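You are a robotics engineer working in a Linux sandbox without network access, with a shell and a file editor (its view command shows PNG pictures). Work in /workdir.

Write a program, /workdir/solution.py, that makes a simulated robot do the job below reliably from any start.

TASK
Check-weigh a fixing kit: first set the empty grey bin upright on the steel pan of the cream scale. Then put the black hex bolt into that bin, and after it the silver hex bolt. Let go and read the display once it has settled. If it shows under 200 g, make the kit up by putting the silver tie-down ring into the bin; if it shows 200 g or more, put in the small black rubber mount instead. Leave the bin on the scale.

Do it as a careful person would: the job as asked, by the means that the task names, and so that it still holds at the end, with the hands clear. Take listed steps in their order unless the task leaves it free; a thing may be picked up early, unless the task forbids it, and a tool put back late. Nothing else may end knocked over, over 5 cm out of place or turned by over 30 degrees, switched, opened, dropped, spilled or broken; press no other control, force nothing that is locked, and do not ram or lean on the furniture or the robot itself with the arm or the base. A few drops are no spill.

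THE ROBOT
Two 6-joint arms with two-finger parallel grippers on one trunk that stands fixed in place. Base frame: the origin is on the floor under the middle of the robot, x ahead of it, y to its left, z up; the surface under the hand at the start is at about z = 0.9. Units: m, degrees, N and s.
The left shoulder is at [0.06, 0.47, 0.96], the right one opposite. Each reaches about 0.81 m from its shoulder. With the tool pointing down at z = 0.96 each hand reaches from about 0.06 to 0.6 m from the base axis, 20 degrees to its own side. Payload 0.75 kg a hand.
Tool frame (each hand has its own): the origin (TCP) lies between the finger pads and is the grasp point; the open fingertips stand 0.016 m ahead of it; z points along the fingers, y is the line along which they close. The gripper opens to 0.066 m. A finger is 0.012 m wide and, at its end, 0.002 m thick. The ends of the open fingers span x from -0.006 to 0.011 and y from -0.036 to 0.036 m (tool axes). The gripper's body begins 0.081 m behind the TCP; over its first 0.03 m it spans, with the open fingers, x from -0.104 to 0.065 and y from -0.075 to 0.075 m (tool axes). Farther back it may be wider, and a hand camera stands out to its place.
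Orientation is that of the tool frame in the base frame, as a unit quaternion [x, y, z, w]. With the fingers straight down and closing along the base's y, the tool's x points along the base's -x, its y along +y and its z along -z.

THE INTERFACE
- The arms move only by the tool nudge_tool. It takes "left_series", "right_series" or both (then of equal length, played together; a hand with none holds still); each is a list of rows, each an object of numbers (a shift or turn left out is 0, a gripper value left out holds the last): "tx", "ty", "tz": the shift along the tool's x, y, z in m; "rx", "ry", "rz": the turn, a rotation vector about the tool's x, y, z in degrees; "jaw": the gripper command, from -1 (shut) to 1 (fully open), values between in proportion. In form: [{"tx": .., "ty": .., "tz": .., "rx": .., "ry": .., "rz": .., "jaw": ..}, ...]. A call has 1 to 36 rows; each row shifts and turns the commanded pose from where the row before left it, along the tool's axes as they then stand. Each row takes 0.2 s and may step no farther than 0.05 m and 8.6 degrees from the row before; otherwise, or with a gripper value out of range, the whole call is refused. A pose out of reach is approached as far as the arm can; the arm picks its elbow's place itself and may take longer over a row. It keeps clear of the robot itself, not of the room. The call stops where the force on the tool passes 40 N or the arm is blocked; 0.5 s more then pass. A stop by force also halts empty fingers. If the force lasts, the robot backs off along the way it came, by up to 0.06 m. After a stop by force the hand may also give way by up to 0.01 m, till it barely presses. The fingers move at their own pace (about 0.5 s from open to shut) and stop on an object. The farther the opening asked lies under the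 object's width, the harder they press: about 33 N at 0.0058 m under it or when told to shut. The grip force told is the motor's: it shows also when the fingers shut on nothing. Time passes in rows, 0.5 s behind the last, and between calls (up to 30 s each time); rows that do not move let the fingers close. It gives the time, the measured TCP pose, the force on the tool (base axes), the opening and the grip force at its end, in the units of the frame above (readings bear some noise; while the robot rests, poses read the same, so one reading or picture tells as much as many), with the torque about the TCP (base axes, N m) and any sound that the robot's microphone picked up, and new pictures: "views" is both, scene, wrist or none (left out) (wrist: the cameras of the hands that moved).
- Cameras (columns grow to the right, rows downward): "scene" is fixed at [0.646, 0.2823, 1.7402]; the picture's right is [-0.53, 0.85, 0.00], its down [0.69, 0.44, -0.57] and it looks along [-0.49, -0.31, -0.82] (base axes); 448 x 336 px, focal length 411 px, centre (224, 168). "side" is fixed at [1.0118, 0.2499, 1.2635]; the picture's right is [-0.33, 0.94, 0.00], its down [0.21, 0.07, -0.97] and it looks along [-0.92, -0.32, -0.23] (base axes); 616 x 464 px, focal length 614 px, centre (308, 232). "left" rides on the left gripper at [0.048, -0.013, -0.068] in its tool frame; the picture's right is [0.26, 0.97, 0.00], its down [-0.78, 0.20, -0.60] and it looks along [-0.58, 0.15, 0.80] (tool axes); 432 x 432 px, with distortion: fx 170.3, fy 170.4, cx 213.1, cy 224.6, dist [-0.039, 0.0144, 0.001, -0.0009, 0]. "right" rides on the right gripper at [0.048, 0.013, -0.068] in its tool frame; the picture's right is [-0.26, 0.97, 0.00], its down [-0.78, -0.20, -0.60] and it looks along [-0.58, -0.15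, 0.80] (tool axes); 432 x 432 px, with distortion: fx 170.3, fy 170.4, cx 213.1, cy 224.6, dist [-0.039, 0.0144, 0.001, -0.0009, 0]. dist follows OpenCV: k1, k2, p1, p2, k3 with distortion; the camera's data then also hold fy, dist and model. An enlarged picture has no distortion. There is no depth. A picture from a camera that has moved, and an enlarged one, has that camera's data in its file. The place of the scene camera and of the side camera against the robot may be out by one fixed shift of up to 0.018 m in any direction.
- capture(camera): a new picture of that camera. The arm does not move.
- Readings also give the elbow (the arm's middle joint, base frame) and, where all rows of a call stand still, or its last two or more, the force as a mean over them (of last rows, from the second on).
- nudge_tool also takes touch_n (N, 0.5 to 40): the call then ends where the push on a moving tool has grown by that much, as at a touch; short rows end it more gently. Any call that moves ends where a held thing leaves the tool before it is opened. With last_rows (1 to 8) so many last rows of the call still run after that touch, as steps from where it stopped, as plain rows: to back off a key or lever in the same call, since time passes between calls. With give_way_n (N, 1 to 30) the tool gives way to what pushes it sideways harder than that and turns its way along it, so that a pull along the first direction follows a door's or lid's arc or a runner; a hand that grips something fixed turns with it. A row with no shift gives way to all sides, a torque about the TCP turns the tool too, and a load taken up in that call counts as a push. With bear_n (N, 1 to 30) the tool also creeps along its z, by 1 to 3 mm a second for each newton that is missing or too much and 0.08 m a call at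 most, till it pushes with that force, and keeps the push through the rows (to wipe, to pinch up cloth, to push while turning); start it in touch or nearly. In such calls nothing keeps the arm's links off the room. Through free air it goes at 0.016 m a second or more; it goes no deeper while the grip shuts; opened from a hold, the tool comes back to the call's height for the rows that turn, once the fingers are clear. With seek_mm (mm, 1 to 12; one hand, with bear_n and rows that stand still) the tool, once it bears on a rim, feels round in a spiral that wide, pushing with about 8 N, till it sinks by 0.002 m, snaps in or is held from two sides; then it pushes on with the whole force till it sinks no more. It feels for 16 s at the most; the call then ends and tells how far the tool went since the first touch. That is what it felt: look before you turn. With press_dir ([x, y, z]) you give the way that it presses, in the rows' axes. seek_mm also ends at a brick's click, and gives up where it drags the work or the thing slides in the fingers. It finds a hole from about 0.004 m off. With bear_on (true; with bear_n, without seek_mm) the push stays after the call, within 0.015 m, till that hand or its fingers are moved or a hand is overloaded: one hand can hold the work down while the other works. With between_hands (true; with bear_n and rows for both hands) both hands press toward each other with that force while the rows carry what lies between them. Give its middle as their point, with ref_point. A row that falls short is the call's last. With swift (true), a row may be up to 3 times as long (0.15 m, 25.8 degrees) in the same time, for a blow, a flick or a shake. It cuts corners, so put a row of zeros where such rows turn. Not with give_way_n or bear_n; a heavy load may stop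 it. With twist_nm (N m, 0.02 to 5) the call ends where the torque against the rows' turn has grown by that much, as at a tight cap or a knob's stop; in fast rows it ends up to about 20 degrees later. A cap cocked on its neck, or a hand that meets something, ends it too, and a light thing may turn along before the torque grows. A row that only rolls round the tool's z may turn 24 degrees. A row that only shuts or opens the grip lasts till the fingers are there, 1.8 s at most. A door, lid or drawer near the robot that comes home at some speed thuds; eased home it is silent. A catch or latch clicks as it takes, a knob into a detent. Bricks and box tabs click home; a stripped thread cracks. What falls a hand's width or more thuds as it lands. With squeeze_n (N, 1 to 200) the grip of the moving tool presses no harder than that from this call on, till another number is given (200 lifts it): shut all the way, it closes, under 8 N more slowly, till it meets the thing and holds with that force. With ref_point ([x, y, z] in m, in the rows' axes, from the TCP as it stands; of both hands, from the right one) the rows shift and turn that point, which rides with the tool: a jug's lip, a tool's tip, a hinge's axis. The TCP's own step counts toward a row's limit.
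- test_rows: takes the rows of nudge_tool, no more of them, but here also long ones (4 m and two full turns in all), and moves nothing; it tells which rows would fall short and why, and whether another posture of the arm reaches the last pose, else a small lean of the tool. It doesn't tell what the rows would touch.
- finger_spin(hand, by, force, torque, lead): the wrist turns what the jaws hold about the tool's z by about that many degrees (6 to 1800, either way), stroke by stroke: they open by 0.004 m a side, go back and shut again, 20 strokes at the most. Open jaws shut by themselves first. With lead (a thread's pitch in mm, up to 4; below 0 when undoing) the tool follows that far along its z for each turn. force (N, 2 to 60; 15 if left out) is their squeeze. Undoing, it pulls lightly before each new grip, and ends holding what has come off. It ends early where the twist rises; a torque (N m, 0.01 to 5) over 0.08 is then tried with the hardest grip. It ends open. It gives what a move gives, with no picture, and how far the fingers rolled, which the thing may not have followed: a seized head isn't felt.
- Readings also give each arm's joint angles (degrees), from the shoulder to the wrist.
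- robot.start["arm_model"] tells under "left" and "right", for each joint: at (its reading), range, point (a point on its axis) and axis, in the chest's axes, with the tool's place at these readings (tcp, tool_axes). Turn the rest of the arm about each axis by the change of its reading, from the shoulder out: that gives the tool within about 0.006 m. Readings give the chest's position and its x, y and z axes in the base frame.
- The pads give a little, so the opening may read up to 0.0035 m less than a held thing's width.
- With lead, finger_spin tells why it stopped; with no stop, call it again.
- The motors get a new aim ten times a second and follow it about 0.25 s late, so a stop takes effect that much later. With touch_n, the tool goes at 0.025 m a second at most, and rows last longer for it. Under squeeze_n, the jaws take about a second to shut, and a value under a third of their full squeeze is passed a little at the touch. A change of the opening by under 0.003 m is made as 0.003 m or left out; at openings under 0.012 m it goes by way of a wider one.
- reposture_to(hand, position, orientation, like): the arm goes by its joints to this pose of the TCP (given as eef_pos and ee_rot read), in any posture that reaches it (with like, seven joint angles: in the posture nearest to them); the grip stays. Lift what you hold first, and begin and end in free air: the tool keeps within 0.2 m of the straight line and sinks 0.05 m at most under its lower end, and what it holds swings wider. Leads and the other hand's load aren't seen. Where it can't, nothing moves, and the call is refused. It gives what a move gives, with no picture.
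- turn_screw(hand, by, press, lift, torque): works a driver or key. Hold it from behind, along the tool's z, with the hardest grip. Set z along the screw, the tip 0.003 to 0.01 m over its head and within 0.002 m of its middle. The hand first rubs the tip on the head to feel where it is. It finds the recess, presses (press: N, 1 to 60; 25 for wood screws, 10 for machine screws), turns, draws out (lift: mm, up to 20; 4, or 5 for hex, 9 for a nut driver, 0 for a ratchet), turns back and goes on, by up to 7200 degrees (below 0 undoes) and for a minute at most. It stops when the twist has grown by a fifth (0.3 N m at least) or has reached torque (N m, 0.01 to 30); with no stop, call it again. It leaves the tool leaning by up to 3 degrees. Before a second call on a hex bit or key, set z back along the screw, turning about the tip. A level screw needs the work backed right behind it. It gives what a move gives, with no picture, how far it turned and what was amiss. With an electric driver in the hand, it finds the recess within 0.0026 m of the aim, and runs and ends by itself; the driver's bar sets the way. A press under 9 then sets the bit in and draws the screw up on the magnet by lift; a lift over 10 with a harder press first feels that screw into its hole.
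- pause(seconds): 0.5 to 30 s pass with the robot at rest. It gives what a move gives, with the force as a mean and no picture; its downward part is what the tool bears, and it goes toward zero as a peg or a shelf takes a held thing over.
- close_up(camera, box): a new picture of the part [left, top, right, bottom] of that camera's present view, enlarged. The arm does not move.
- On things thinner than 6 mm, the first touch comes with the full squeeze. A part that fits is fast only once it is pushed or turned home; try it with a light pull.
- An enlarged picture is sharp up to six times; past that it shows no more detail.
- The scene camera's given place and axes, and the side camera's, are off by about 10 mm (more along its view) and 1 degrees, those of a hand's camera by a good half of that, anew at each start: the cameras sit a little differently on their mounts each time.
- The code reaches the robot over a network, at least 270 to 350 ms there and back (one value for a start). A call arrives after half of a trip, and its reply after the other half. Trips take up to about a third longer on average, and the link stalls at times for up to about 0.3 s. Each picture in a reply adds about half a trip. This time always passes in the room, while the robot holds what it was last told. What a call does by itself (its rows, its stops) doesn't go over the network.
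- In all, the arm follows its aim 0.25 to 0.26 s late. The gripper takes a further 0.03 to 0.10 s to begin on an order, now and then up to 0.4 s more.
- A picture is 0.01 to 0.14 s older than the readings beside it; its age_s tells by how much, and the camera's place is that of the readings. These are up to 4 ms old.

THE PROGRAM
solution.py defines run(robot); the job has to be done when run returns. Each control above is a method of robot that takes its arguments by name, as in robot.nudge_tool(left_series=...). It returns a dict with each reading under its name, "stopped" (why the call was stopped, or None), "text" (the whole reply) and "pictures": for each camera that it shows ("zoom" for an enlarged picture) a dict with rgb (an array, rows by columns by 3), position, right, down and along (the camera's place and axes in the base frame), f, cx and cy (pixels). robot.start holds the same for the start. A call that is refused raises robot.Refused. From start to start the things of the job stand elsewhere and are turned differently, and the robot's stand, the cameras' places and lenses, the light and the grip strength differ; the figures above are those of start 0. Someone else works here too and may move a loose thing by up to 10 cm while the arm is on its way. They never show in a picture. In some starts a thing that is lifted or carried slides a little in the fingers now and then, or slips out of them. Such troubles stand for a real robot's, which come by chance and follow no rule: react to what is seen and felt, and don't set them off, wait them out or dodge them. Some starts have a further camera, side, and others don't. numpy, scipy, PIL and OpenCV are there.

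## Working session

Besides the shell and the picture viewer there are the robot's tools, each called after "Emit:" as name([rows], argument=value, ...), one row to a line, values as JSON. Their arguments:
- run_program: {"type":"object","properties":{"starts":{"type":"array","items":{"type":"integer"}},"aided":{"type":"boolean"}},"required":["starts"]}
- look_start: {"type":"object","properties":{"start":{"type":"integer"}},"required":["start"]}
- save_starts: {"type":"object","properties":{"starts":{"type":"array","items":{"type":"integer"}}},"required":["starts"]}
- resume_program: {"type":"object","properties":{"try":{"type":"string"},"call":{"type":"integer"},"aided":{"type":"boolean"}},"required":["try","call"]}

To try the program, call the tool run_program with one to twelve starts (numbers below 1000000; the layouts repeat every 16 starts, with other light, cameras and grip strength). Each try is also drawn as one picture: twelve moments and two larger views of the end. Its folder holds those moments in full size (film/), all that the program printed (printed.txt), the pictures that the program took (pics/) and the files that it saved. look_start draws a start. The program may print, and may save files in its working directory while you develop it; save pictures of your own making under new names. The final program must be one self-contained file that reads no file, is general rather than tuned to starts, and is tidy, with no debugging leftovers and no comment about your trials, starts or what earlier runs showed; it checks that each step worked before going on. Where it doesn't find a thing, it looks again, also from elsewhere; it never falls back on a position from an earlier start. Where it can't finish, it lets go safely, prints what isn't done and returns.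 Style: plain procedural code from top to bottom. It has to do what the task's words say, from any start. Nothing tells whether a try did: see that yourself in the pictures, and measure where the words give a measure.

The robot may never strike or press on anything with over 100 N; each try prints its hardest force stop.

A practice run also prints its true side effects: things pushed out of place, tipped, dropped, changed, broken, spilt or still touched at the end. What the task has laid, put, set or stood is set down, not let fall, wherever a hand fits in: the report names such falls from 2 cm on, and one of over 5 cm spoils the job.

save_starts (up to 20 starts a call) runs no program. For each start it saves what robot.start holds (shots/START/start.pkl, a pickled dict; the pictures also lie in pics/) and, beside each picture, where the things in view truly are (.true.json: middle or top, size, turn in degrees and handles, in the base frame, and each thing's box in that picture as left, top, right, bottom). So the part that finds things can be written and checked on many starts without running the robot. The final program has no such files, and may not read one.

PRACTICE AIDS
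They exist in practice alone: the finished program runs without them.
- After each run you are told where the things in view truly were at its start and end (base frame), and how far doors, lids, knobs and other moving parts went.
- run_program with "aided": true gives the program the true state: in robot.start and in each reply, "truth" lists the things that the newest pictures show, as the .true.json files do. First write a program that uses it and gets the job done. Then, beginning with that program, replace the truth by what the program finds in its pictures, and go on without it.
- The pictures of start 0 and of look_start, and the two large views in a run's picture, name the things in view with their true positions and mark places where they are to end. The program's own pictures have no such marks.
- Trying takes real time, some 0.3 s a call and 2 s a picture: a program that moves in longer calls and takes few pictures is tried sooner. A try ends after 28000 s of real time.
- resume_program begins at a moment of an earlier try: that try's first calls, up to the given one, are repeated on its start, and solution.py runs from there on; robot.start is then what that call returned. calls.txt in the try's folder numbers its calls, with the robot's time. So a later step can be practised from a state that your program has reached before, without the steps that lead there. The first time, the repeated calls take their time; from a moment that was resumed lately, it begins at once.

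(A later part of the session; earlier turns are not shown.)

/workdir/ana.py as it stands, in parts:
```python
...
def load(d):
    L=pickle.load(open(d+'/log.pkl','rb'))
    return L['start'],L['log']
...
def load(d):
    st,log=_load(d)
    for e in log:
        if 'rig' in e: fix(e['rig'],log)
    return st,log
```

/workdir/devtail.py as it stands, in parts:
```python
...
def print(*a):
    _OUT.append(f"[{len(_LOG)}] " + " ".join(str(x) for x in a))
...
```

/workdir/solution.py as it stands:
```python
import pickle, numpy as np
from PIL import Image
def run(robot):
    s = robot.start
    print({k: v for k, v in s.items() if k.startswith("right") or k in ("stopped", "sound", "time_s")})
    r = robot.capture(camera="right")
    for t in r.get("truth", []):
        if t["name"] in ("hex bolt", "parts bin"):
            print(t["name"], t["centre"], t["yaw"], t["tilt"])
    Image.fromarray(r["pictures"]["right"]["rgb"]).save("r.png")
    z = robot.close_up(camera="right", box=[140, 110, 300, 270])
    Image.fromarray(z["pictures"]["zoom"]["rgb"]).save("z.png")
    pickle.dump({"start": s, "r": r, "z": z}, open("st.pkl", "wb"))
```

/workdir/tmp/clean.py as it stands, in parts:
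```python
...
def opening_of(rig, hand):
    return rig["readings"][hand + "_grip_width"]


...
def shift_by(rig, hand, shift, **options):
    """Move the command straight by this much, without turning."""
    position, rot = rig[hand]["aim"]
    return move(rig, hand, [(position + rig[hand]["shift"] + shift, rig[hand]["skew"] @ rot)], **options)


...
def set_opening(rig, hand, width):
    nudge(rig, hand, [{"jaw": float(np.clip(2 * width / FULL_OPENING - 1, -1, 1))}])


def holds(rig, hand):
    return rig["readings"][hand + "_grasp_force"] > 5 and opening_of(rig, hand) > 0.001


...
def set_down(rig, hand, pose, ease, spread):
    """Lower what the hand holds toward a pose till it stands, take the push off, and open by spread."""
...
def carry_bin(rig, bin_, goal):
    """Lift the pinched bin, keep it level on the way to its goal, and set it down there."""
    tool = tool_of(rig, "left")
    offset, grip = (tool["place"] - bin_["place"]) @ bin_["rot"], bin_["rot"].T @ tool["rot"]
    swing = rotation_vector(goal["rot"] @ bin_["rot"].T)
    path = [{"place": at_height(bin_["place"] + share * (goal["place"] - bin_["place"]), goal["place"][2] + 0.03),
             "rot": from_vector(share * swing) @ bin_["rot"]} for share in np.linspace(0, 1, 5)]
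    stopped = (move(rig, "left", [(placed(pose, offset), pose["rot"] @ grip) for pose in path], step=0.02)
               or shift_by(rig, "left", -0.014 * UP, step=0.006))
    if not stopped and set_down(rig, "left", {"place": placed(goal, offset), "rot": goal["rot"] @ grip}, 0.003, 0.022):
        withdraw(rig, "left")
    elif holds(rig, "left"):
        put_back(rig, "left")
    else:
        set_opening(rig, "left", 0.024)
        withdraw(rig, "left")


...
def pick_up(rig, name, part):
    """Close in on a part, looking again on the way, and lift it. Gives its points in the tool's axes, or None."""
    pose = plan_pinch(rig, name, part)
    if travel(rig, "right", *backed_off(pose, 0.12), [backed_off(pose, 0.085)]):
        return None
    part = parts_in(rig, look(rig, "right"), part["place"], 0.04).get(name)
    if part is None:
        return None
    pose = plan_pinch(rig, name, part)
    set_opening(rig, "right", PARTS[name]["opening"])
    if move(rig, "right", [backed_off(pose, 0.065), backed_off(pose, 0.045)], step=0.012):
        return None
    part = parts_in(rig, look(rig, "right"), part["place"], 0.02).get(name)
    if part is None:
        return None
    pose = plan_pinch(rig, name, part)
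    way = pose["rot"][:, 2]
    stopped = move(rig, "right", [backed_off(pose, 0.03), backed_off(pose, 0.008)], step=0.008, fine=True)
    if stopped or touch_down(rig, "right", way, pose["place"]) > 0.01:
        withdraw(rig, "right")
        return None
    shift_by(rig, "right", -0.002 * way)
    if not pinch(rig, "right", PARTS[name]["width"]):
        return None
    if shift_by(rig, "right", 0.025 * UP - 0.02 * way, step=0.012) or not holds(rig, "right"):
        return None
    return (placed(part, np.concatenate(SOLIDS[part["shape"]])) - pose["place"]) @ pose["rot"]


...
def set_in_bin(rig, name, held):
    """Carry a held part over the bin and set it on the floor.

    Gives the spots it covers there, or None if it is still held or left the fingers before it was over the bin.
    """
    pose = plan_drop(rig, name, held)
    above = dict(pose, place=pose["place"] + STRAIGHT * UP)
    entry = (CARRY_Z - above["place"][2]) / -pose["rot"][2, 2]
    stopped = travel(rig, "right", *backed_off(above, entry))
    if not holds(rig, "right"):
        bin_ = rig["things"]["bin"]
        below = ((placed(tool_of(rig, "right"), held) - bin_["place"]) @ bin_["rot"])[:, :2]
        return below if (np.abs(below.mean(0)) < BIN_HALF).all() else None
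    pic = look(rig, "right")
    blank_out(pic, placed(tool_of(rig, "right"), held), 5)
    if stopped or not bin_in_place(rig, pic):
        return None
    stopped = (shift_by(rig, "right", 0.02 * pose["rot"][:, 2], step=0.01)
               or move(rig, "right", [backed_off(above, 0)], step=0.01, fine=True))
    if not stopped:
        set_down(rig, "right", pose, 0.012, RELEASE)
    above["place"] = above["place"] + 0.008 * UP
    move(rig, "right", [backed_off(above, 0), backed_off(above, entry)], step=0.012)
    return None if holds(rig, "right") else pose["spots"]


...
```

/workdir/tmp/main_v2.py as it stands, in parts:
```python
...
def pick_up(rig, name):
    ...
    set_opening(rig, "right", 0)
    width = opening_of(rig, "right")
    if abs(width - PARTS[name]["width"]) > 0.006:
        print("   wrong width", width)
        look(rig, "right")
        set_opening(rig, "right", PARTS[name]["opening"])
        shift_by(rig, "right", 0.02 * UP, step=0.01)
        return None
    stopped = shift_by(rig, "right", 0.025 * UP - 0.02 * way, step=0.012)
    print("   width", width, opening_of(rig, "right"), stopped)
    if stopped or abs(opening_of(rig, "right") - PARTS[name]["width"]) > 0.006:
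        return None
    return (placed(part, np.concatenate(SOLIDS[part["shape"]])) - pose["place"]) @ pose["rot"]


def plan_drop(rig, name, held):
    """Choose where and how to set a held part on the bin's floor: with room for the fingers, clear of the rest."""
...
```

Emit:
resume_program(try="014_start111", call=113, aided=true)

```text
start 111: the program ran to its end; ended at 187 s after 2 calls; force stops 0; side effects: bolt is still touched; picture: runs/016_start111/film.png
truly, at the start (base frame, m): parts bin middle [0.391, 0.353, 0.925], turned -22.0 degrees; parts scale pan top [0.465, 0.05, 0.941], turned -90.0 degrees; hex bolt middle [0.525, -0.232, 0.907], turned -55.0 degrees; hex bolt middle [0.352, -0.24, 0.907], turned -67.0 degrees; tie-down ring middle [0.293, -0.055, 0.907], turned 169.0 degrees; rubber mount middle [0.448, -0.281, 0.92], turned -60.0 degrees; scale tare button middle [0.367, -0.005, 0.935], slid to -0.0 (shut 0.0, open 0.002); parts scale middle [0.44, 0.05, 0.92], turned -90.0 degrees; insulating tape middle [0.57, 0.24, 0.909], turned -90.0 degrees; test battery middle [0.59, 0.15, 0.927], turned -93.0 degrees; wire connector middle [0.57, 0.03, 0.908], turned -60.0 degrees; first pronged nut middle [0.6, -0.12, 0.925], slid to 0.0 (shut 0.0, open 0.008); mounting block middle [0.6, -0.12, 0.909], turned -87.0 degrees; second pronged nut middle [0.6, -0.22, 0.925], slid to 0.0 (shut 0.0, open 0.008); mounting block middle [0.6, -0.22, 0.909], turned -92.0 degrees; wire connector middle [0.6, -0.01, 0.908], turned -100.0 degrees
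truly, at the end (base frame, m): parts bin middle [0.463, 0.033, 0.966], turned -2.0 degrees; parts scale pan top [0.465, 0.05, 0.941], turned -90.0 degrees; hex bolt middle [0.482, 0.061, 0.952], turned 47.0 degrees; hex bolt middle [0.349, -0.249, 0.933], turned -70.0 degrees; tie-down ring middle [0.293, -0.055, 0.907], turned 169.0 degrees; rubber mount middle [0.448, -0.281, 0.92], turned -60.0 degrees; second pronged nut middle [0.6, -0.22, 0.925], slid to 0.0 (shut 0.0, open 0.008); scale tare button middle [0.367, -0.005, 0.935], slid to -0.0 (shut 0.0, open 0.002); mounting block middle [0.6, -0.22, 0.909], turned -92.0 degrees; third pronged nut middle [0.6, -0.32, 0.925], slid to 0.0 (shut 0.0, open 0.008); mounting block middle [0.6, -0.32, 0.909], turned -95.0 degrees; first pronged nut middle [0.6, -0.12, 0.925], slid to 0.0 (shut 0.0, open 0.008); mounting block middle [0.6, -0.12, 0.909], turned -87.0 degrees; puck light middle [0.58, -0.45, 0.908], turned -90.0 degrees; parts scale middle [0.44, 0.05, 0.92], turned -90.0 degrees; wire connector middle [0.6, -0.01, 0.908], turned -100.0 degrees
truly, parts that move: scale tare button slides from 0 (shut) to 2 (open) mm: -0 at the start, -0 to -0 on the way, -0 at the end; first pronged nut slides from 0 (shut) to 8 (open) mm: 0 at the start, 0 to 0 on the way, 0 at the end; second pronged nut slides from 0 (shut) to 8 (open) mm: 0 at the start, 0 to 0 on the way, 0 at the end; third pronged nut slides from 0 (shut) to 8 (open) mm: 0 at the start, 0 to 0 on the way, 0 at the end; relays drawer slides from 0 (shut) to 368 (open) mm: 0 at the start, 0 to 0 on the way, 0 at the end; pliers drawer slides from 0 (shut) to 368 (open) mm: 0 at the start, 0 to 0 on the way, 0 at the end
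{'stopped': None, 'time_s': 186.2, 'right_eef_pos': [0.3499, -0.2565, 0.942], 'right_ee_rot': [0.783, -0.564, -0.212, -0.151], 'right_ft_force': [-1.3, 1.0, -10.5], 'right_ft_torque': [0.16, -0.37, -0.21], 'right_grip_width': 0.0105, 'right_grasp_force': 32.9, 'right_joint angles': [20.1, 3.7, 0.0, 114.4, 33.6, 65.4, -103.6], 'right_elbow': [0.134, -0.443, 1.2561], "right joints allow a turn about the tool's z of": [270.0, -70.0]}
parts bin [0.463, 0.033, 0.966] -2.0 0
hex bolt [0.482, 0.061, 0.952] 47.0 0
hex bolt [0.349, -0.249, 0.933] -70.0 0
```

Emit:
resume_program(try="014_start111", call=114, aided=true)

```text
start 111: the program ran to its end; ended at 191 s after 2 calls; force stops 0; side effects: bolt is still touched; picture: runs/017_start111/film.png
truly, at the start (base frame, m): parts bin middle [0.391, 0.353, 0.925], turned -22.0 degrees; parts scale pan top [0.465, 0.05, 0.941], turned -90.0 degrees; hex bolt middle [0.525, -0.232, 0.907], turned -55.0 degrees; hex bolt middle [0.352, -0.24, 0.907], turned -67.0 degrees; tie-down ring middle [0.293, -0.055, 0.907], turned 169.0 degrees; rubber mount middle [0.448, -0.281, 0.92], turned -60.0 degrees; scale tare button middle [0.367, -0.005, 0.935], slid to -0.0 (shut 0.0, open 0.002); parts scale middle [0.44, 0.05, 0.92], turned -90.0 degrees; insulating tape middle [0.57, 0.24, 0.909], turned -90.0 degrees; test battery middle [0.59, 0.15, 0.927], turned -93.0 degrees; wire connector middle [0.57, 0.03, 0.908], turned -60.0 degrees; first pronged nut middle [0.6, -0.12, 0.925], slid to 0.0 (shut 0.0, open 0.008); mounting block middle [0.6, -0.12, 0.909], turned -87.0 degrees; second pronged nut middle [0.6, -0.22, 0.925], slid to 0.0 (shut 0.0, open 0.008); mounting block middle [0.6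, -0.22, 0.909], turned -92.0 degrees; wire connector middle [0.6, -0.01, 0.908], turned -100.0 degrees
truly, at the end (base frame, m): parts bin middle [0.463, 0.033, 0.966], turned -2.0 degrees; parts scale pan top [0.465, 0.05, 0.941], turned -90.0 degrees; hex bolt middle [0.482, 0.061, 0.952], turned 47.0 degrees; hex bolt middle [0.466, -0.005, 1.028], turned -109.0 degrees; tie-down ring middle [0.293, -0.055, 0.907], turned 169.0 degrees; rubber mount middle [0.448, -0.281, 0.92], turned -60.0 degrees; parts scale middle [0.44, 0.05, 0.92], turned -90.0 degrees; scale tare button middle [0.367, -0.005, 0.935], slid to -0.0 (shut 0.0, open 0.002); wire connector middle [0.57, 0.03, 0.908], turned -60.0 degrees; wire connector middle [0.6, -0.01, 0.908], turned -100.0 degrees; first pronged nut middle [0.6, -0.12, 0.925], slid to 0.0 (shut 0.0, open 0.008); mounting block middle [0.6, -0.12, 0.909], turned -87.0 degrees; test battery middle [0.59, 0.15, 0.927], turned -93.0 degrees; cable lug middle [0.686, -0.015, 0.911], turned -86.0 degrees; second pronged nut middle [0.6, -0.22, 0.925], slid to 0.0 (shut 0.0, open 0.008); test battery middle [0.665, 0.15, 0.927], turned -91.0 degrees
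truly, parts that move: scale tare button slides from 0 (shut) to 2 (open) mm: -0 at the start, -0 to -0 on the way, -0 at the end; first pronged nut slides from 0 (shut) to 8 (open) mm: 0 at the start, 0 to 0 on the way, 0 at the end; second pronged nut slides from 0 (shut) to 8 (open) mm: 0 at the start, 0 to 0 on the way, 0 at the end; third pronged nut slides from 0 (shut) to 8 (open) mm: 0 at the start, 0 to 0 on the way, 0 at the end
{'stopped': None, 'time_s': 190.3, 'right_eef_pos': [0.46, -0.0073, 1.0409], 'right_ee_rot': [-0.586, 0.764, 0.015, 0.271], 'right_ft_force': [-16.7, -21.4, -10.1], 'right_ft_torque': [0.41, -0.2, 0.12], 'right_grip_width': 0.0105, 'right_grasp_force': 32.9, 'right_joint angles': [50.9, 32.1, 0.0, 52.4, -5.9, 64.6, -23.1], 'right_elbow': [0.192, -0.307, 1.1821], "right joints allow a turn about the tool's z of": [190.0, -150.0]}
parts bin [0.463, 0.033, 0.966] -2.0 0
hex bolt [0.482, 0.061, 0.952] 47.0 0
hex bolt [0.466, -0.005, 1.028] -109.0 17
```

```bash
cd /workdir && python - <<'E'
import cv2, numpy as np
ims=[cv2.resize(cv2.imread(f),(432,432)) for f in ['runs/014_start111/pics/127_right.png','runs/016_start111/r.png','runs/016_start111/z.png','runs/017_start111/r.png','runs/017_start111/z.png','runs/014_start111/pics/142_right.png']]
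cv2.imwrite('tmp/m.png',np.vstack([np.hstack(ims[:3]),np.hstack(ims[3:])]))
E
sed -n '/silver bolt/,/tie-down/p' runs/015_start111/out.txt; ls runs/014_start111/film; sed -n 104,118p runs/014_start111/calls.txt
```

```text
[80] silver bolt
[85]    mount? [ 439.1 -295.7] -10 score 0.94 mean 0.73 dark 0.38
[85]    bolt? [ 346.1 -255.2] -64 score 0.87 mean 0.79 dark 0.01
[85]    ring? [287.6 -73. ] -97 score 0.78 mean 0.82 dark 0.02
[87]    bolt? [ 347.6 -269.5] -66 score 0.84 mean 0.90 dark 0.00
[90]    bolt? [ 347.6 -269.5] -66 score 0.83 mean 0.81 dark 0.05
[91]    plan (77, 30, 0, 19) off [-0.1 -1.8 -8.1]
[96]    touch right 8.1/7.5 5.0/6.4 2.1/7.0 -0.4/7.0 -3.1/9.0 -3.1/17.4
[96]    off [-0.1 -2.3  3.1]
[98]    grip right 0.0093 33.2
[99]    lifted 0.0087
[99]    drop (52, 35, 0, array([20., 12.]), 9, 2, 1)
[101]    hover 0.874251497005988 0.874251497005988
[108]    touch right 4.5/5.4 1.2/7.7 1.1/9.3 1.1/10.3 1.0/12.3
[108]    set off [1.6 3.  1. ]
[109]    eased [-0.1  0.5  3.4]
[115]    on pan [0.94, 0.65, 0.6, 0.59, 0.55] [ 0.   0.2 -1.1] [-1.   0.8 -0. ]
[118]    digits [1 5 5] [98. 93. 93.] 0.050460216
[120]    digits [1 5 5] [98. 94. 93.] 0.040941842
[120] With both bolts the display shows 155 g, so the tie-down ring goes in.
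00_0s.png
01_12s.png
02_39s.png
03_56s.png
04_77s.png
05_100s.png
06_113s.png
07_145s.png
08_163s.png
09_192s.png
10_234s.png
11_269s.png
104 174.3 s capture
105 177.3 s nudge_tool
106 178.3 s nudge_tool
107 179.3 s nudge_tool
108 180.4 s nudge_tool
109 181.4 s nudge_tool
110 182.4 s nudge_tool
111 183.4 s nudge_tool
112 184.6 s nudge_tool
113 186.2 s nudge_tool
114 190.8 s nudge_tool
115 192.2 s nudge_tool
116 194.0 s nudge_tool
117 194.3 s capture
118 194.8 s close_up
```

View /workdir/tmp/m.png

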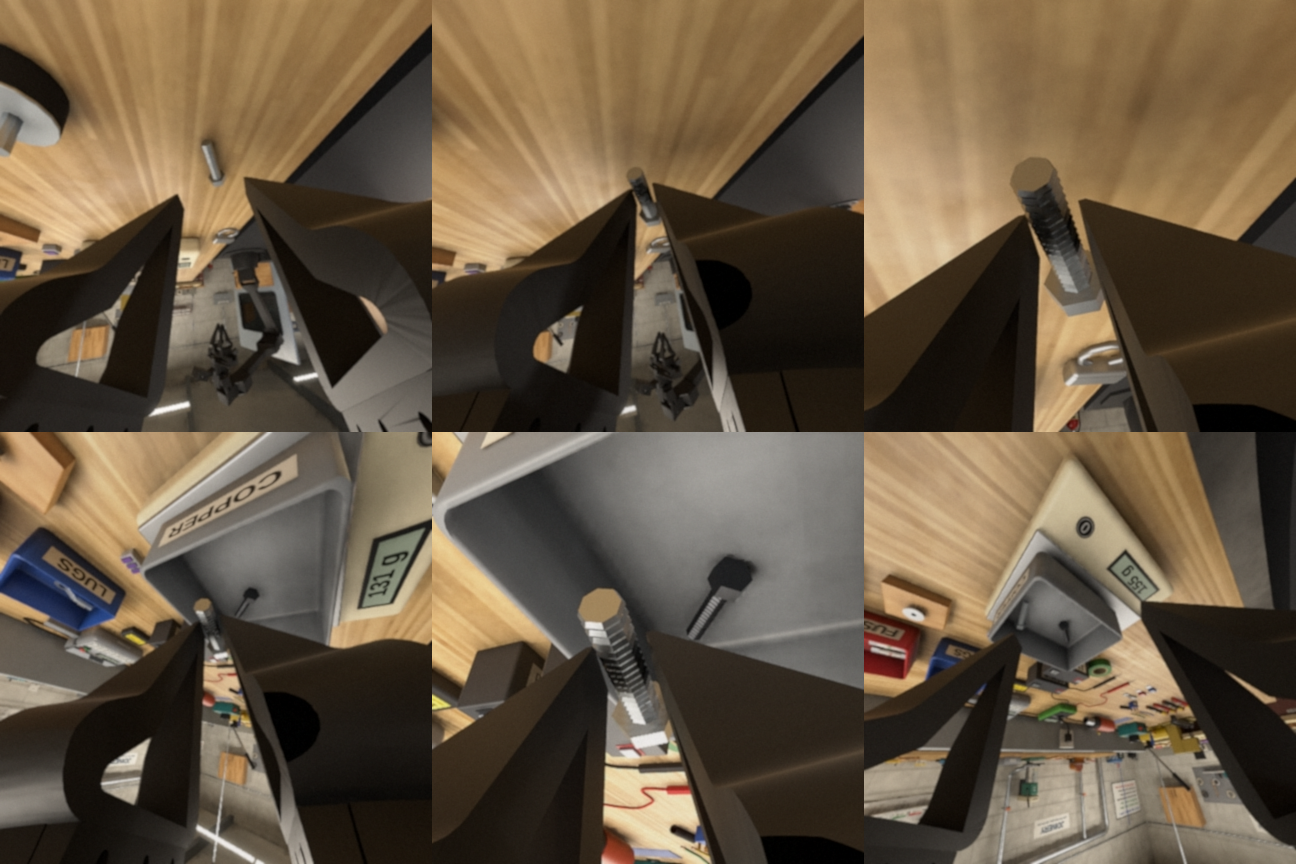

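```bash
cd /workdir && for f in $(grep -l "left the tool" runs/*/out.txt); do echo "== $f"; grep -B6 "left the tool" $f | grep "grip\|lifted\|STOP\|plan\|drop" | cut -c1-110; done; python - <<'E'
import pickle,glob,numpy as np
for f in sorted(glob.glob('/workdir/runs/0*/log.pkl')):
    try: L=pickle.load(open(f,'rb'))['log']
    except Exception as e: continue
    for i,e in enumerate(L):
        r=e['reply']
        if r.get('stopped') and 'left the tool' in r['stopped']:
            h='left' if 'left_series' in e['args'] else 'right'
            j=i
            while j>0 and not any('jaw' in row for row in L[j]['args'].get(h+'_series',[])): j-=1
            print(f.split('/')[3],i+1,h,'rows',len(e['args'][h+'_series']),'t since pinch %.1f'%(r['time_s']-L[j]['reply']['time_s']),'moved',np.round((np.array(r[h+'_eef_pos'])-L[j]['reply'][h+'_eef_pos'])*1000),r['stopped'][:20], 'width at pinch',L[j]['reply'][h+'_grip_width'], L[i-1]['reply'][h+'_grip_width'])
E
```

```text
== runs/009_start9/out.txt
[119]    plan (14, 15, 0, 75) off [-1.  -1.1 -8.1]
[125] STOP: stopped in row 4 (right hand): the held thing left the tool; the commanded pose is now the measure
== runs/011_start11/out.txt
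[107]    plan (56, 15, 0, 31) off [-0.1 -0.9 -7.7]
[115]    grip right 0.0108 22.4
[116]    lifted 0.0108
[116] STOP: stopped in row 5 (right hand): the held thing left the tool; the commanded pose is now the measure
[117]    drop (68, 20, 0, array([-12., -24.]), 9, 7, 1) stopped in row 5 (right hand): the held thing left the
== runs/011_start13/out.txt
[53]    plan (21, 25, 0, 37) off [ 0.8  1.4 -7.5]
[59]    grip right 0.0101 27.0
[59] STOP: stopped in row 4 (right hand): the held thing left the tool; the commanded pose is now the measured
== runs/012_start14/out.txt
[24]    grip left 0.0023 28.7
[24] STOP: stopped in row 6 (left hand): the held thing left the tool; the commanded pose is now the measured 
[127]    plan (15, 15, 0, 64) off [ 0.4  0.6 -7.2]
[134]    grip right 0.0133 29.1
[135]    lifted 0.0133
[135] STOP: stopped in row 5 (right hand): the held thing left the tool; the commanded pose is now the measure
[136]    drop (83, 15, 0, array([  0., -20.]), 11, 7, 0) stopped in row 5 (right hand): the held thing left th
== runs/012_start16/out.txt
[55]    plan (24, 15, 0, 38) off [ 0.   1.3 -7.5]
[62]    grip right 0.0128 24.2
[63]    lifted 0.0126
[63] STOP: stopped in row 5 (right hand): the held thing left the tool; the commanded pose is now the measured
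[64]    drop (83, 15, 0, array([ 0., 20.]), 11, 7, 0) stopped in row 5 (right hand): the held thing left the t
== runs/013_start34/out.txt
[144]    plan (57, 30, 0, 14) off [-0.8  0.9 -8.9]
[151]    grip right 0.0106 32.8
[151] STOP: stopped in row 4 (right hand): the held thing left the tool; the commanded pose is now the measure
009_start9 126 right rows 4 t since pinch 2.2 moved [-5. -9. 30.] stopped in row 4 (ri width at pinch 0.0386 0.0386
011_start11 117 right rows 10 t since pinch 4.1 moved [ -1.   9. 118.] stopped in row 5 (ri width at pinch 0.0108 0.0108
011_start13 60 right rows 4 t since pinch 1.7 moved [-7. -5. 12.] stopped in row 4 (ri width at pinch 0.0101 0.0101
012_start14 25 left rows 21 t since pinch 2.5 moved [ 0. -4. 68.] stopped in row 6 (le width at pinch 0.0023 0.0023
012_start14 136 right rows 16 t since pinch 4.6 moved [-15.  37. 116.] stopped in row 5 (ri width at pinch 0.0133 0.0133
012_start16 64 right rows 15 t since pinch 4.5 moved [-10.  11. 115.] stopped in row 5 (ri width at pinch 0.0128 0.0126
013_start34 152 right rows 4 t since pinch 2.1 moved [-10.  -1.  12.] stopped in row 4 (ri width at pinch 0.0106 0.0106
```

Emit:
resume_program(try="012_start16", call=64, aided=true)

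```text
start 16: the program ran to its end; ended at 118 s after 2 calls; force stops 0; side effects: bolt was dropped, not set down; hex bolt was let fall 5 cm into its place; picture: runs/018_start16/film.png
truly, at the start (base frame, m): parts bin middle [0.33, 0.235, 0.925], turned -30.0 degrees; parts scale pan top [0.415, 0.0, 0.941], turned -90.0 degrees; hex bolt middle [0.443, -0.22, 0.907], turned 10.0 degrees; hex bolt middle [0.395, -0.295, 0.907], turned 66.0 degrees; tie-down ring middle [0.303, -0.209, 0.907], turned 132.0 degrees; rubber mount middle [0.288, -0.332, 0.92], turned -130.0 degrees; scale tare button middle [0.317, -0.055, 0.935], slid to -0.0 (shut 0.0, open 0.002); parts scale middle [0.39, 0.0, 0.92], turned -90.0 degrees; first pronged nut middle [0.55, -0.17, 0.925], slid to 0.0 (shut 0.0, open 0.008); mounting block middle [0.55, -0.17, 0.909], turned -87.0 degrees; second pronged nut middle [0.55, -0.27, 0.925], slid to 0.0 (shut 0.0, open 0.008); test battery middle [0.54, 0.1, 0.927], turned -93.0 degrees; insulating tape middle [0.52, 0.19, 0.909], turned -90.0 degrees; mounting block middle [0.55, -0.27, 0.909], turned -92.0 degrees; wire connector middle [0.52, -0.02, 0.908], turned -60.0 degrees; wire connector middle [0.55, -0.06, 0.908], turned -100.0 degrees
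truly, at the end (base frame, m): parts bin middle [0.412, -0.008, 0.966], turned 1.0 degrees; parts scale pan top [0.415, 0.0, 0.941], turned -90.0 degrees; hex bolt middle [0.411, -0.236, 0.905], turned 8.0 degrees; hex bolt middle [0.395, -0.295, 0.907], turned 66.0 degrees; tie-down ring middle [0.303, -0.209, 0.907], turned 132.0 degrees; rubber mount middle [0.288, -0.332, 0.92], turned -130.0 degrees; first pronged nut middle [0.55, -0.17, 0.925], slid to 0.0 (shut 0.0, open 0.008); second pronged nut middle [0.55, -0.27, 0.925], slid to 0.0 (shut 0.0, open 0.008); mounting block middle [0.55, -0.17, 0.909], turned -87.0 degrees; mounting block middle [0.55, -0.27, 0.909], turned -92.0 degrees; scale tare button middle [0.317, -0.055, 0.935], slid to -0.0 (shut 0.0, open 0.002); third pronged nut middle [0.55, -0.37, 0.925], slid to 0.0 (shut 0.0, open 0.008); wire connector middle [0.55, -0.06, 0.908], turned -100.0 degrees; mounting block middle [0.55, -0.37, 0.909], turned -95.0 degrees; cartridge fuse middle [0.635, -0.199, 0.911], turned -94.0 degrees; parts scale middle [0.39, 0.0, 0.92], turned -90.0 degrees
truly, parts that move: scale tare button slides from 0 (shut) to 2 (open) mm: -0 at the start, -0 to -0 on the way, -0 at the end; first pronged nut slides from 0 (shut) to 8 (open) mm: 0 at the start, 0 to 0 on the way, 0 at the end; second pronged nut slides from 0 (shut) to 8 (open) mm: 0 at the start, 0 to 0 on the way, 0 at the end; third pronged nut slides from 0 (shut) to 8 (open) mm: 0 at the start, 0 to 0 on the way, 0 at the end
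{'stopped': 'stopped in row 5 (right hand): the held thing left the tool; the commanded pose is now the measured one', 'time_s': 116.5, 'right_eef_pos': [0.4315, -0.2107, 1.0329], 'right_ee_rot': [-0.145, 0.982, 0.007, 0.12], 'right_ft_force': [-4.1, -3.0, -2.8], 'right_ft_torque': [0.28, -0.27, 0.03], 'right_grip_width': 0.0, 'right_grasp_force': 17.8, 'right_joint angles': [37.5, 9.9, 0.0, 83.7, -6.2, 74.1, 21.8], 'right_elbow': [0.147, -0.403, 1.245], "right joints allow a turn about the tool's z of": [150.0, -190.0]}
parts bin [0.412, -0.008, 0.966] 1.0 0
hex bolt [0.411, -0.236, 0.905] 8.0 119
hex bolt [0.395, -0.295, 0.907] 66.0 0
```

```bash
cd /workdir && sed -n 62,66p runs/012_start16/calls.txt; cat runs/017_start111/calls.txt | tail -5;  cat runs/016_start111/calls.txt | tail -4
```

```text
62 112.0 s nudge_tool
63 113.7 s nudge_tool
64 116.5 s nudge_tool
65 118.4 s nudge_tool
66 120.9 s nudge_tool
112 184.6 s nudge_tool
113 186.2 s nudge_tool
114 190.3 s nudge_tool
115 190.6 s capture
116 191.2 s close_up
112 184.6 s nudge_tool
113 186.2 s nudge_tool
114 186.5 s capture
115 187.1 s close_up
```

Emit:
resume_program(try="014_start111", call=115, aided=true)

```text
start 111: the program ran to its end; ended at 194 s after 2 calls; force stops 0; side effects: bolt was dropped, not set down; hex bolt was let fall 8 cm into its place; picture: runs/019_start111/film.png
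truly, at the start (base frame, m): parts bin middle [0.391, 0.353, 0.925], turned -22.0 degrees; parts scale pan top [0.465, 0.05, 0.941], turned -90.0 degrees; hex bolt middle [0.525, -0.232, 0.907], turned -55.0 degrees; hex bolt middle [0.352, -0.24, 0.907], turned -67.0 degrees; tie-down ring middle [0.293, -0.055, 0.907], turned 169.0 degrees; rubber mount middle [0.448, -0.281, 0.92], turned -60.0 degrees; scale tare button middle [0.367, -0.005, 0.935], slid to -0.0 (shut 0.0, open 0.002); parts scale middle [0.44, 0.05, 0.92], turned -90.0 degrees; insulating tape middle [0.57, 0.24, 0.909], turned -90.0 degrees; test battery middle [0.59, 0.15, 0.927], turned -93.0 degrees; wire connector middle [0.57, 0.03, 0.908], turned -60.0 degrees; first pronged nut middle [0.6, -0.12, 0.925], slid to 0.0 (shut 0.0, open 0.008); mounting block middle [0.6, -0.12, 0.909], turned -87.0 degrees; second pronged nut middle [0.6, -0.22, 0.925], slid to 0.0 (shut 0.0, open 0.008); mounting block middle [0.6, -0.22, 0.909], turned -92.0 degrees; wire connector middle [0.6, -0.01, 0.908], turned -100.0 degrees
truly, at the end (base frame, m): parts bin middle [0.463, 0.033, 0.966], turned -2.0 degrees; parts scale pan top [0.465, 0.05, 0.941], turned -90.0 degrees; hex bolt middle [0.482, 0.061, 0.952], turned 47.0 degrees; hex bolt middle [0.473, -0.009, 0.951], turned -111.0 degrees; tie-down ring middle [0.293, -0.055, 0.907], turned 169.0 degrees; rubber mount middle [0.448, -0.281, 0.92], turned -60.0 degrees; parts scale middle [0.44, 0.05, 0.92], turned -90.0 degrees; scale tare button middle [0.367, -0.005, 0.935], slid to -0.0 (shut 0.0, open 0.002); wire connector middle [0.57, 0.03, 0.908], turned -60.0 degrees; wire connector middle [0.6, -0.01, 0.908], turned -100.0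 degrees; first pronged nut middle [0.6, -0.12, 0.925], slid to 0.0 (shut 0.0, open 0.008); mounting block middle [0.6, -0.12, 0.909], turned -87.0 degrees; test battery middle [0.59, 0.15, 0.927], turned -93.0 degrees; cable lug middle [0.686, -0.015, 0.911], turned -86.0 degrees; second pronged nut middle [0.6, -0.22, 0.925], slid to 0.0 (shut 0.0, open 0.008); test battery middle [0.665, 0.15, 0.927], turned -91.0 degrees
truly, parts that move: scale tare button slides from 0 (shut) to 2 (open) mm: -0 at the start, -0 to -0 on the way, -0 at the end; first pronged nut slides from 0 (shut) to 8 (open) mm: 0 at the start, 0 to 0 on the way, 0 at the end; second pronged nut slides from 0 (shut) to 8 (open) mm: 0 at the start, 0 to 0 on the way, 0 at the end; third pronged nut slides from 0 (shut) to 8 (open) mm: 0 at the start, 0 to 0 on the way, 0 at the end
{'stopped': None, 'time_s': 192.5, 'right_eef_pos': [0.4594, -0.0069, 1.0405], 'right_ee_rot': [-0.586, 0.764, 0.016, 0.27], 'right_ft_force': [1.9, 2.1, 2.1], 'right_mean force': [1.09, 1.96, 1.41], 'right_ft_torque': [-0.22, 0.06, -0.03], 'right_grip_width': 0.066, 'right_grasp_force': 0.2, 'right_joint angles': [50.9, 32.2, 0.0, 52.3, -5.9, 64.6, -23.0], 'right_elbow': [0.1919, -0.307, 1.1819], "right joints allow a turn about the tool's z of": [190.0, -150.0]}
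parts bin [0.463, 0.033, 0.966] -2.0 0
hex bolt [0.482, 0.061, 0.952] 47.0 0
hex bolt [0.473, -0.009, 0.951] -111.0 60
```

Emit:
resume_program(try="014_start111", call=114, aided=false)

```text
start 111: the program ran to its end; ended at 191 s after 2 calls; force stops 0; side effects: bolt is still touched; picture: runs/020_start111/film.png
truly, at the start (base frame, m): parts bin middle [0.391, 0.353, 0.925], turned -22.0 degrees; parts scale pan top [0.465, 0.05, 0.941], turned -90.0 degrees; hex bolt middle [0.525, -0.232, 0.907], turned -55.0 degrees; hex bolt middle [0.352, -0.24, 0.907], turned -67.0 degrees; tie-down ring middle [0.293, -0.055, 0.907], turned 169.0 degrees; rubber mount middle [0.448, -0.281, 0.92], turned -60.0 degrees; scale tare button middle [0.367, -0.005, 0.935], slid to -0.0 (shut 0.0, open 0.002); parts scale middle [0.44, 0.05, 0.92], turned -90.0 degrees; insulating tape middle [0.57, 0.24, 0.909], turned -90.0 degrees; test battery middle [0.59, 0.15, 0.927], turned -93.0 degrees; wire connector middle [0.57, 0.03, 0.908], turned -60.0 degrees; first pronged nut middle [0.6, -0.12, 0.925], slid to 0.0 (shut 0.0, open 0.008); mounting block middle [0.6, -0.12, 0.909], turned -87.0 degrees; second pronged nut middle [0.6, -0.22, 0.925], slid to 0.0 (shut 0.0, open 0.008); mounting block middle [0.6, -0.22, 0.909], turned -92.0 degrees; wire connector middle [0.6, -0.01, 0.908], turned -100.0 degrees
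truly, at the end (base frame, m): parts bin middle [0.463, 0.033, 0.966], turned -2.0 degrees; parts scale pan top [0.465, 0.05, 0.941], turned -90.0 degrees; hex bolt middle [0.482, 0.061, 0.952], turned 47.0 degrees; hex bolt middle [0.466, -0.005, 1.028], turned -109.0 degrees; tie-down ring middle [0.293, -0.055, 0.907], turned 169.0 degrees; rubber mount middle [0.448, -0.281, 0.92], turned -60.0 degrees; parts scale middle [0.44, 0.05, 0.92], turned -90.0 degrees; scale tare button middle [0.367, -0.005, 0.935], slid to -0.0 (shut 0.0, open 0.002); wire connector middle [0.57, 0.03, 0.908], turned -60.0 degrees; wire connector middle [0.6, -0.01, 0.908], turned -100.0 degrees; first pronged nut middle [0.6, -0.12, 0.925], slid to 0.0 (shut 0.0, open 0.008); mounting block middle [0.6, -0.12, 0.909], turned -87.0 degrees; test battery middle [0.59, 0.15, 0.927], turned -93.0 degrees; cable lug middle [0.686, -0.015, 0.911], turned -86.0 degrees; second pronged nut middle [0.6, -0.22, 0.925], slid to 0.0 (shut 0.0, open 0.008); test battery middle [0.665, 0.15, 0.927], turned -91.0 degrees
truly, parts that move: scale tare button slides from 0 (shut) to 2 (open) mm: -0 at the start, -0 to -0 on the way, -0 at the end; first pronged nut slides from 0 (shut) to 8 (open) mm: 0 at the start, 0 to 0 on the way, 0 at the end; second pronged nut slides from 0 (shut) to 8 (open) mm: 0 at the start, 0 to 0 on the way, 0 at the end; third pronged nut slides from 0 (shut) to 8 (open) mm: 0 at the start, 0 to 0 on the way, 0 at the end
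{'stopped': None, 'time_s': 190.3, 'right_eef_pos': [0.46, -0.0073, 1.0409], 'right_ee_rot': [-0.586, 0.764, 0.015, 0.271], 'right_ft_force': [-16.7, -21.4, -10.1], 'right_ft_torque': [0.41, -0.2, 0.12], 'right_grip_width': 0.0105, 'right_grasp_force': 32.9, 'right_joint angles': [50.9, 32.1, 0.0, 52.4, -5.9, 64.6, -23.1], 'right_elbow': [0.192, -0.307, 1.1821], "right joints allow a turn about the tool's z of": [190.0, -150.0]}
```

```bash
cd /workdir && paste <(sed -n '1,116p' runs/014_start111/calls.txt) <(sed -n '1,116p' runs/019_start111/calls.txt) | awk '$2!=$6' | head -20; python - <<'E'
import cv2, numpy as np
ims=[cv2.imread(f) for f in ['/workdir/runs/014_start111/film/09_192s.png','/workdir/runs/014_start111/pics/143_zoom.png']]
ims=[cv2.resize(i,(int(i.shape[1]*600/i.shape[0]),600)) for i in ims]
cv2.imwrite('/workdir/tmp/m.png',np.hstack(ims))
E
```

```text
114 190.8 s nudge_tool	114 190.3 s nudge_tool
115 192.2 s nudge_tool	115 192.5 s nudge_tool
116 194.0 s nudge_tool	116 192.8 s capture
```

View /workdir/tmp/m.png

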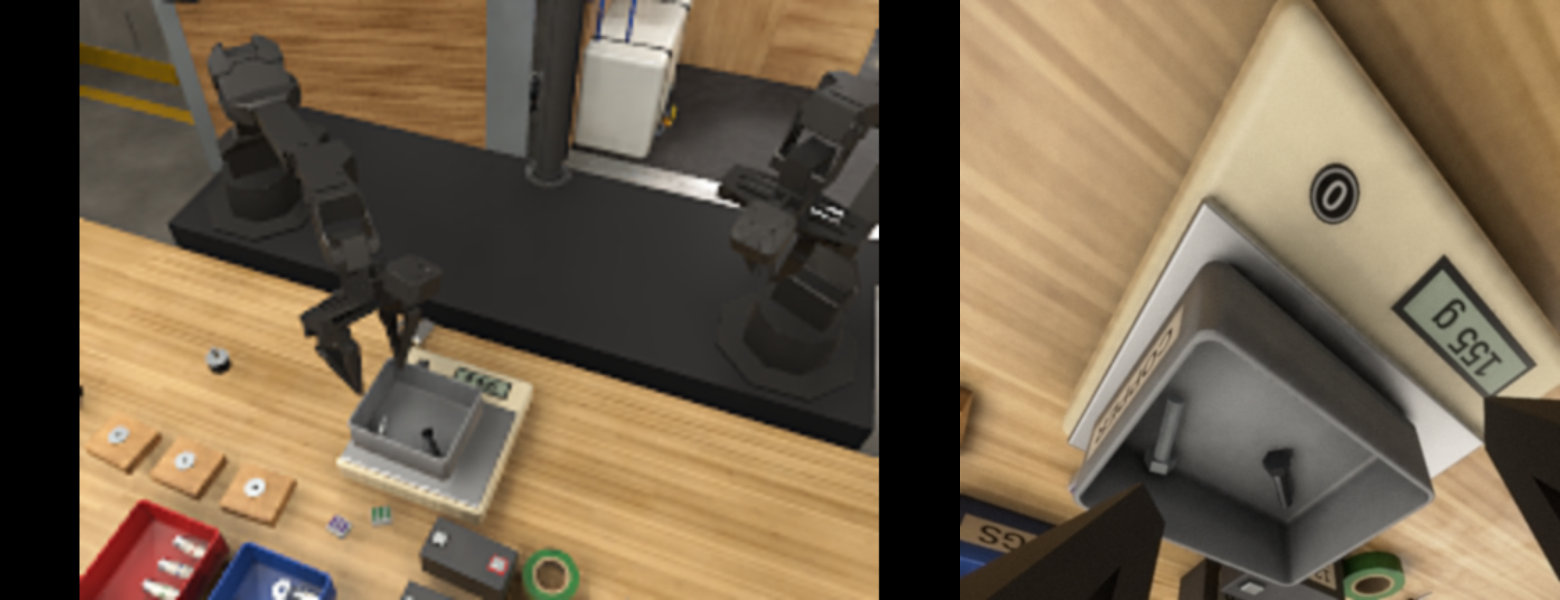

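```bash
cd /workdir && python - <<'E'
import cv2, numpy as np
a,b=[cv2.imread(f) for f in ['runs/016_start111/z.png','runs/017_start111/z.png']]
print(a.shape)
ims=[cv2.resize(i[120:340,90:310],(660,660),interpolation=cv2.INTER_CUBIC) for i in (a,b)]
cv2.imwrite('tmp/m.png',np.hstack(ims))
import pickle,glob
rows=[]
for f in sorted(glob.glob('runs/01[1235]_*/log.pkl')):
    L=pickle.load(open(f,'rb'))['log']
    cur=None
    for i,e in enumerate(L):
        r=e['reply']
        if 'right_grip_width' not in r or e['call']!='nudge_tool': continue
        held=r['right_grasp_force']>5 and r['right_grip_width']>0.001
        if held and 'right_series' in e['args']:
            if cur is None: cur=[]
            cur.append(round(r['right_grip_width']*1000,1))
        elif cur and 'right_series' in e['args']:
            rows.append((f.split('/')[1],cur)); cur=None
n=0
for d,c in rows:
    if c[0]<20 and max(c)-min(c)>0.7: print(d,c); n+=1
print(n,len([1 for d,c in rows if c[0]<20]))
print(sorted(c[0] for d,c in rows if c[0]<20))
E
grep -h -B1 "set off" runs/01[125]_*/out.txt | grep -A1 "touch right" | grep "set off" | sed 's/.*\[//; s/\]//' | awk '{print $3}' | sort -n | tr '\n' ' '
```

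```text
(432, 432, 3)
012_start17 [12.0, 10.8, 10.5, 10.5, 10.5, 10.5, 10.5, 10.5, 10.5, 10.5, 10.5]
012_start22 [12.2, 12.2, 12.2, 12.2, 12.2, 12.2, 12.2, 12.2, 12.2, 10.6, 10.4, 10.6, 10.6, 10.6]
012_start24 [11.6, 11.6, 11.3, 11.3, 11.3, 11.0, 11.0, 10.1, 10.1, 10.1, 10.1, 10.1]
013_start34 [8.9, 8.3, 8.3, 8.3, 8.3, 8.3, 8.3, 7.6]
013_start34 [7.9, 7.9, 7.9, 7.9, 7.9, 7.9, 7.9, 7.9, 7.6, 7.6, 6.6]
5 60
[7.9, 8.3, 8.6, 8.6, 8.8, 8.9, 9.2, 9.3, 9.4, 10.1, 10.1, 10.4, 10.4, 10.5, 10.6, 10.7, 10.8, 10.8, 10.9, 11.0, 11.2, 11.3, 11.3, 11.3, 11.4, 11.6, 11.9, 12.0, 12.1, 12.2, 12.4, 12.4, 12.4, 12.5, 12.5, 12.5, 12.5, 12.5, 12.6, 12.8, 12.8, 12.8, 12.9, 12.9, 13.0, 13.1, 13.2, 13.2, 13.2, 13.2, 13.2, 13.2, 13.3, 13.3, 13.3, 13.3, 13.3, 13.3, 13.4, 13.7]
-8.7 -6. -5.9 -5.9 -5.8 -5.8 -5.7 -5.7 -5. -4.8 -4.8 -4.8 -4.4 -4.2 -4.2 -4.2 -4. -3.9 -3.4 -3.4 -3.3 -3.2 -3.2 -3.1 -3. -3. -2.8 -2.8 -2.6 -2.3 -2.2 -2. -1.9 -1.9 -1.8 -1.8 -1.6 -1.5 -1.4 -0.8 -0.6 0.8 0.9 1. 1.2 1.7 1.7 2.1 2.5 2.6 3.9 4.6 4.8 5. 5.1 6.8 7. 8.6 9.2 
```

View /workdir/tmp/m.png

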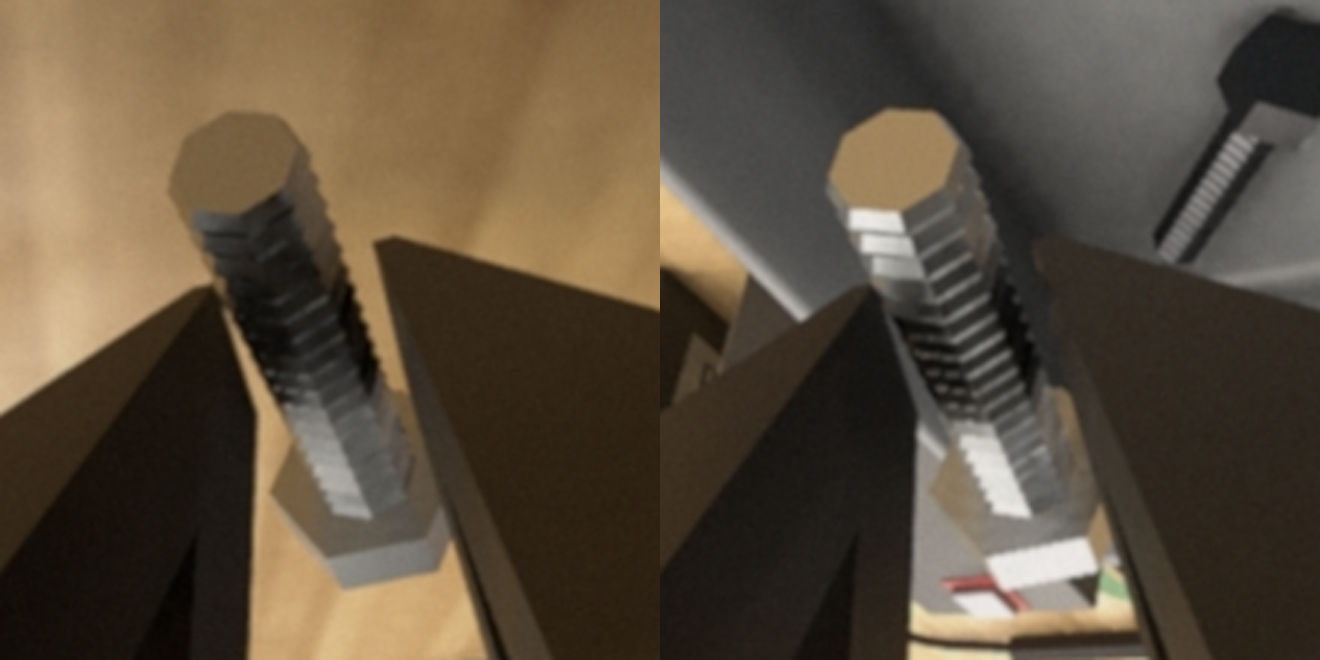

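```bash
cd /workdir && python - <<'E'
s=open('main.py').read()
def rep(a,b):
    global s
    assert s.count(a)==1,(s.count(a),a)
    s=s.replace(a,b)
rep('''    if not holds(rig, "right"):
        bin_ = rig["things"]["bin"]
        below =''','''    if not holds(rig, "right"):
        print(f"The {name} slipped out of the fingers on its way to the bin.")
        bin_ = rig["things"]["bin"]
        below =''')
rep('''    if not stopped:
        set_down(rig, "right", pose, 0.012, RELEASE)
''','''    if (stopped or not set_down(rig, "right", pose, 0.012, RELEASE)) and not holds(rig, "right"):
        print(f"The {name} slipped out of the fingers while it was lowered into the bin.")
''')
rep('''    if shift_by(rig, "right", 0.025 * UP - 0.02 * way, step=0.012) or not holds(rig, "right"):
        return None
    print("   lifted", opening_of(rig, "right"))  # dbg
''','''    stopped = shift_by(rig, "right", 0.025 * UP - 0.02 * way, step=0.012)
    if not holds(rig, "right"):
        print(f"The {name} slipped out of the fingers while it was lifted.")
        return None
    if stopped:
        return None
    print("   lifted", opening_of(rig, "right"))  # dbg
''')
rep('''    else:
        set_opening(rig, "left", 0.024)
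''','''    else:
        print("The bin slipped out of the fingers.")
        set_opening(rig, "left", 0.024)
''')
open('main.py','w').write(s)
E
grep -v '# dbg' main.py > solution.py; awk 'length > 120' solution.py; python -c "import solution; print('ok')"; sed -n '/^def pick_up/,$p' solution.py | sed -n '14,36p;72,140p'
```

```text
ok
    if part is None:
        return None
    pose = plan_pinch(rig, name, part)
    way = pose["rot"][:, 2]
    stopped = move(rig, "right", [backed_off(pose, 0.03), backed_off(pose, 0.008)], step=0.008, fine=True)
    if stopped or touch_down(rig, "right", way, pose["place"]) > 0.01:
        withdraw(rig, "right")
        return None
    shift_by(rig, "right", -0.002 * way)
    if not pinch(rig, "right", PARTS[name]["width"]):
        return None
    stopped = shift_by(rig, "right", 0.025 * UP - 0.02 * way, step=0.012)
    if not holds(rig, "right"):
        print(f"The {name} slipped out of the fingers while it was lifted.")
        return None
    if stopped:
        return None
    return (placed(part, np.concatenate(SOLIDS[part["shape"]])) - pose["place"]) @ pose["rot"]


def plan_drop(rig, name, held):
    """Choose where and how to set a held part on the bin's floor: with room for the fingers, clear of the rest."""
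    bin_, shape = rig["things"]["bin"], PARTS[name]["shape"]
    return pose


def bin_in_place(rig, pic):
    """Whether the picture shows the bin where it is thought to be rather than beside that."""
    bin_ = rig["things"]["bin"]
    guesses = [moved_by(bin_, x, y) for x, y in product((0, -0.013, 0.013, -0.026, 0.026), repeat=2)]
    scores = [fit_bin(pic, guess, (0.005, 0.005, 0.003), (1, 1, 2), 0.006, on_wood=False)["score"] for guess in guesses]
    return scores[0] > max(0.35, max(scores) - 0.25)


def set_in_bin(rig, name, held):
    """Carry a held part over the bin and set it on the floor.

    Gives the spots it covers there, or None if it is still held or left the fingers before it was over the bin.
    """
    pose = plan_drop(rig, name, held)
    above = dict(pose, place=pose["place"] + STRAIGHT * UP)
    entry = (CARRY_Z - above["place"][2]) / -pose["rot"][2, 2]
    stopped = travel(rig, "right", *backed_off(above, entry))
    if not holds(rig, "right"):
        print(f"The {name} slipped out of the fingers on its way to the bin.")
        bin_ = rig["things"]["bin"]
        below = ((placed(tool_of(rig, "right"), held) - bin_["place"]) @ bin_["rot"])[:, :2]
        return below if (np.abs(below.mean(0)) < BIN_HALF).all() else None
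    pic = look(rig, "right")
    blank_out(pic, placed(tool_of(rig, "right"), held), 5)
    if stopped or not bin_in_place(rig, pic):
        return None
    stopped = (shift_by(rig, "right", 0.02 * pose["rot"][:, 2], step=0.01)
               or move(rig, "right", [backed_off(above, 0)], step=0.01, fine=True))
    if (stopped or not set_down(rig, "right", pose, 0.012, RELEASE)) and not holds(rig, "right"):
        print(f"The {name} slipped out of the fingers while it was lowered into the bin.")
    above["place"] = above["place"] + 0.008 * UP
    move(rig, "right", [backed_off(above, 0), backed_off(above, entry)], step=0.012)
    return None if holds(rig, "right") else pose["spots"]


def add_part(rig, name, weight):
    """Put a part into the bin, whose weight so far is given; gives the new weight, whose rise shows that it is in."""
    for attempt in range(7):
        part = find_part(rig, name, attempt % 3 < 2)
        held = part and pick_up(rig, name, part)
        spots = None if held is None else set_in_bin(rig, name, held)
        put_back(rig, "right")
        if held is None:
            continue
        set_opening(rig, "right", FULL_OPENING)
        if not find_bin_on_pan(rig, rig["things"]["bin"]):
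            raise Trouble("the bin is no longer on the pan")
        now = read_display(rig)
        if now > weight + LEAST_G:
            if spots is None:
                raise Trouble(f"the {name} slipped and fell on the pan")
            rig["in bin"][name] = spots
            return now
    raise Trouble(f"the {name} could not be put into the bin")


# ---------------------------------------------------------------- the job

def run(robot):
    rig = set_up(robot)
    to_do = ["the bin on the scale", "the black bolt", "the silver bolt", "the ring or the mount"]
    try:
        park(rig, "left")
        park(rig, "right")
        find_scale(rig)
        calibrate_hand(rig, "right")
```

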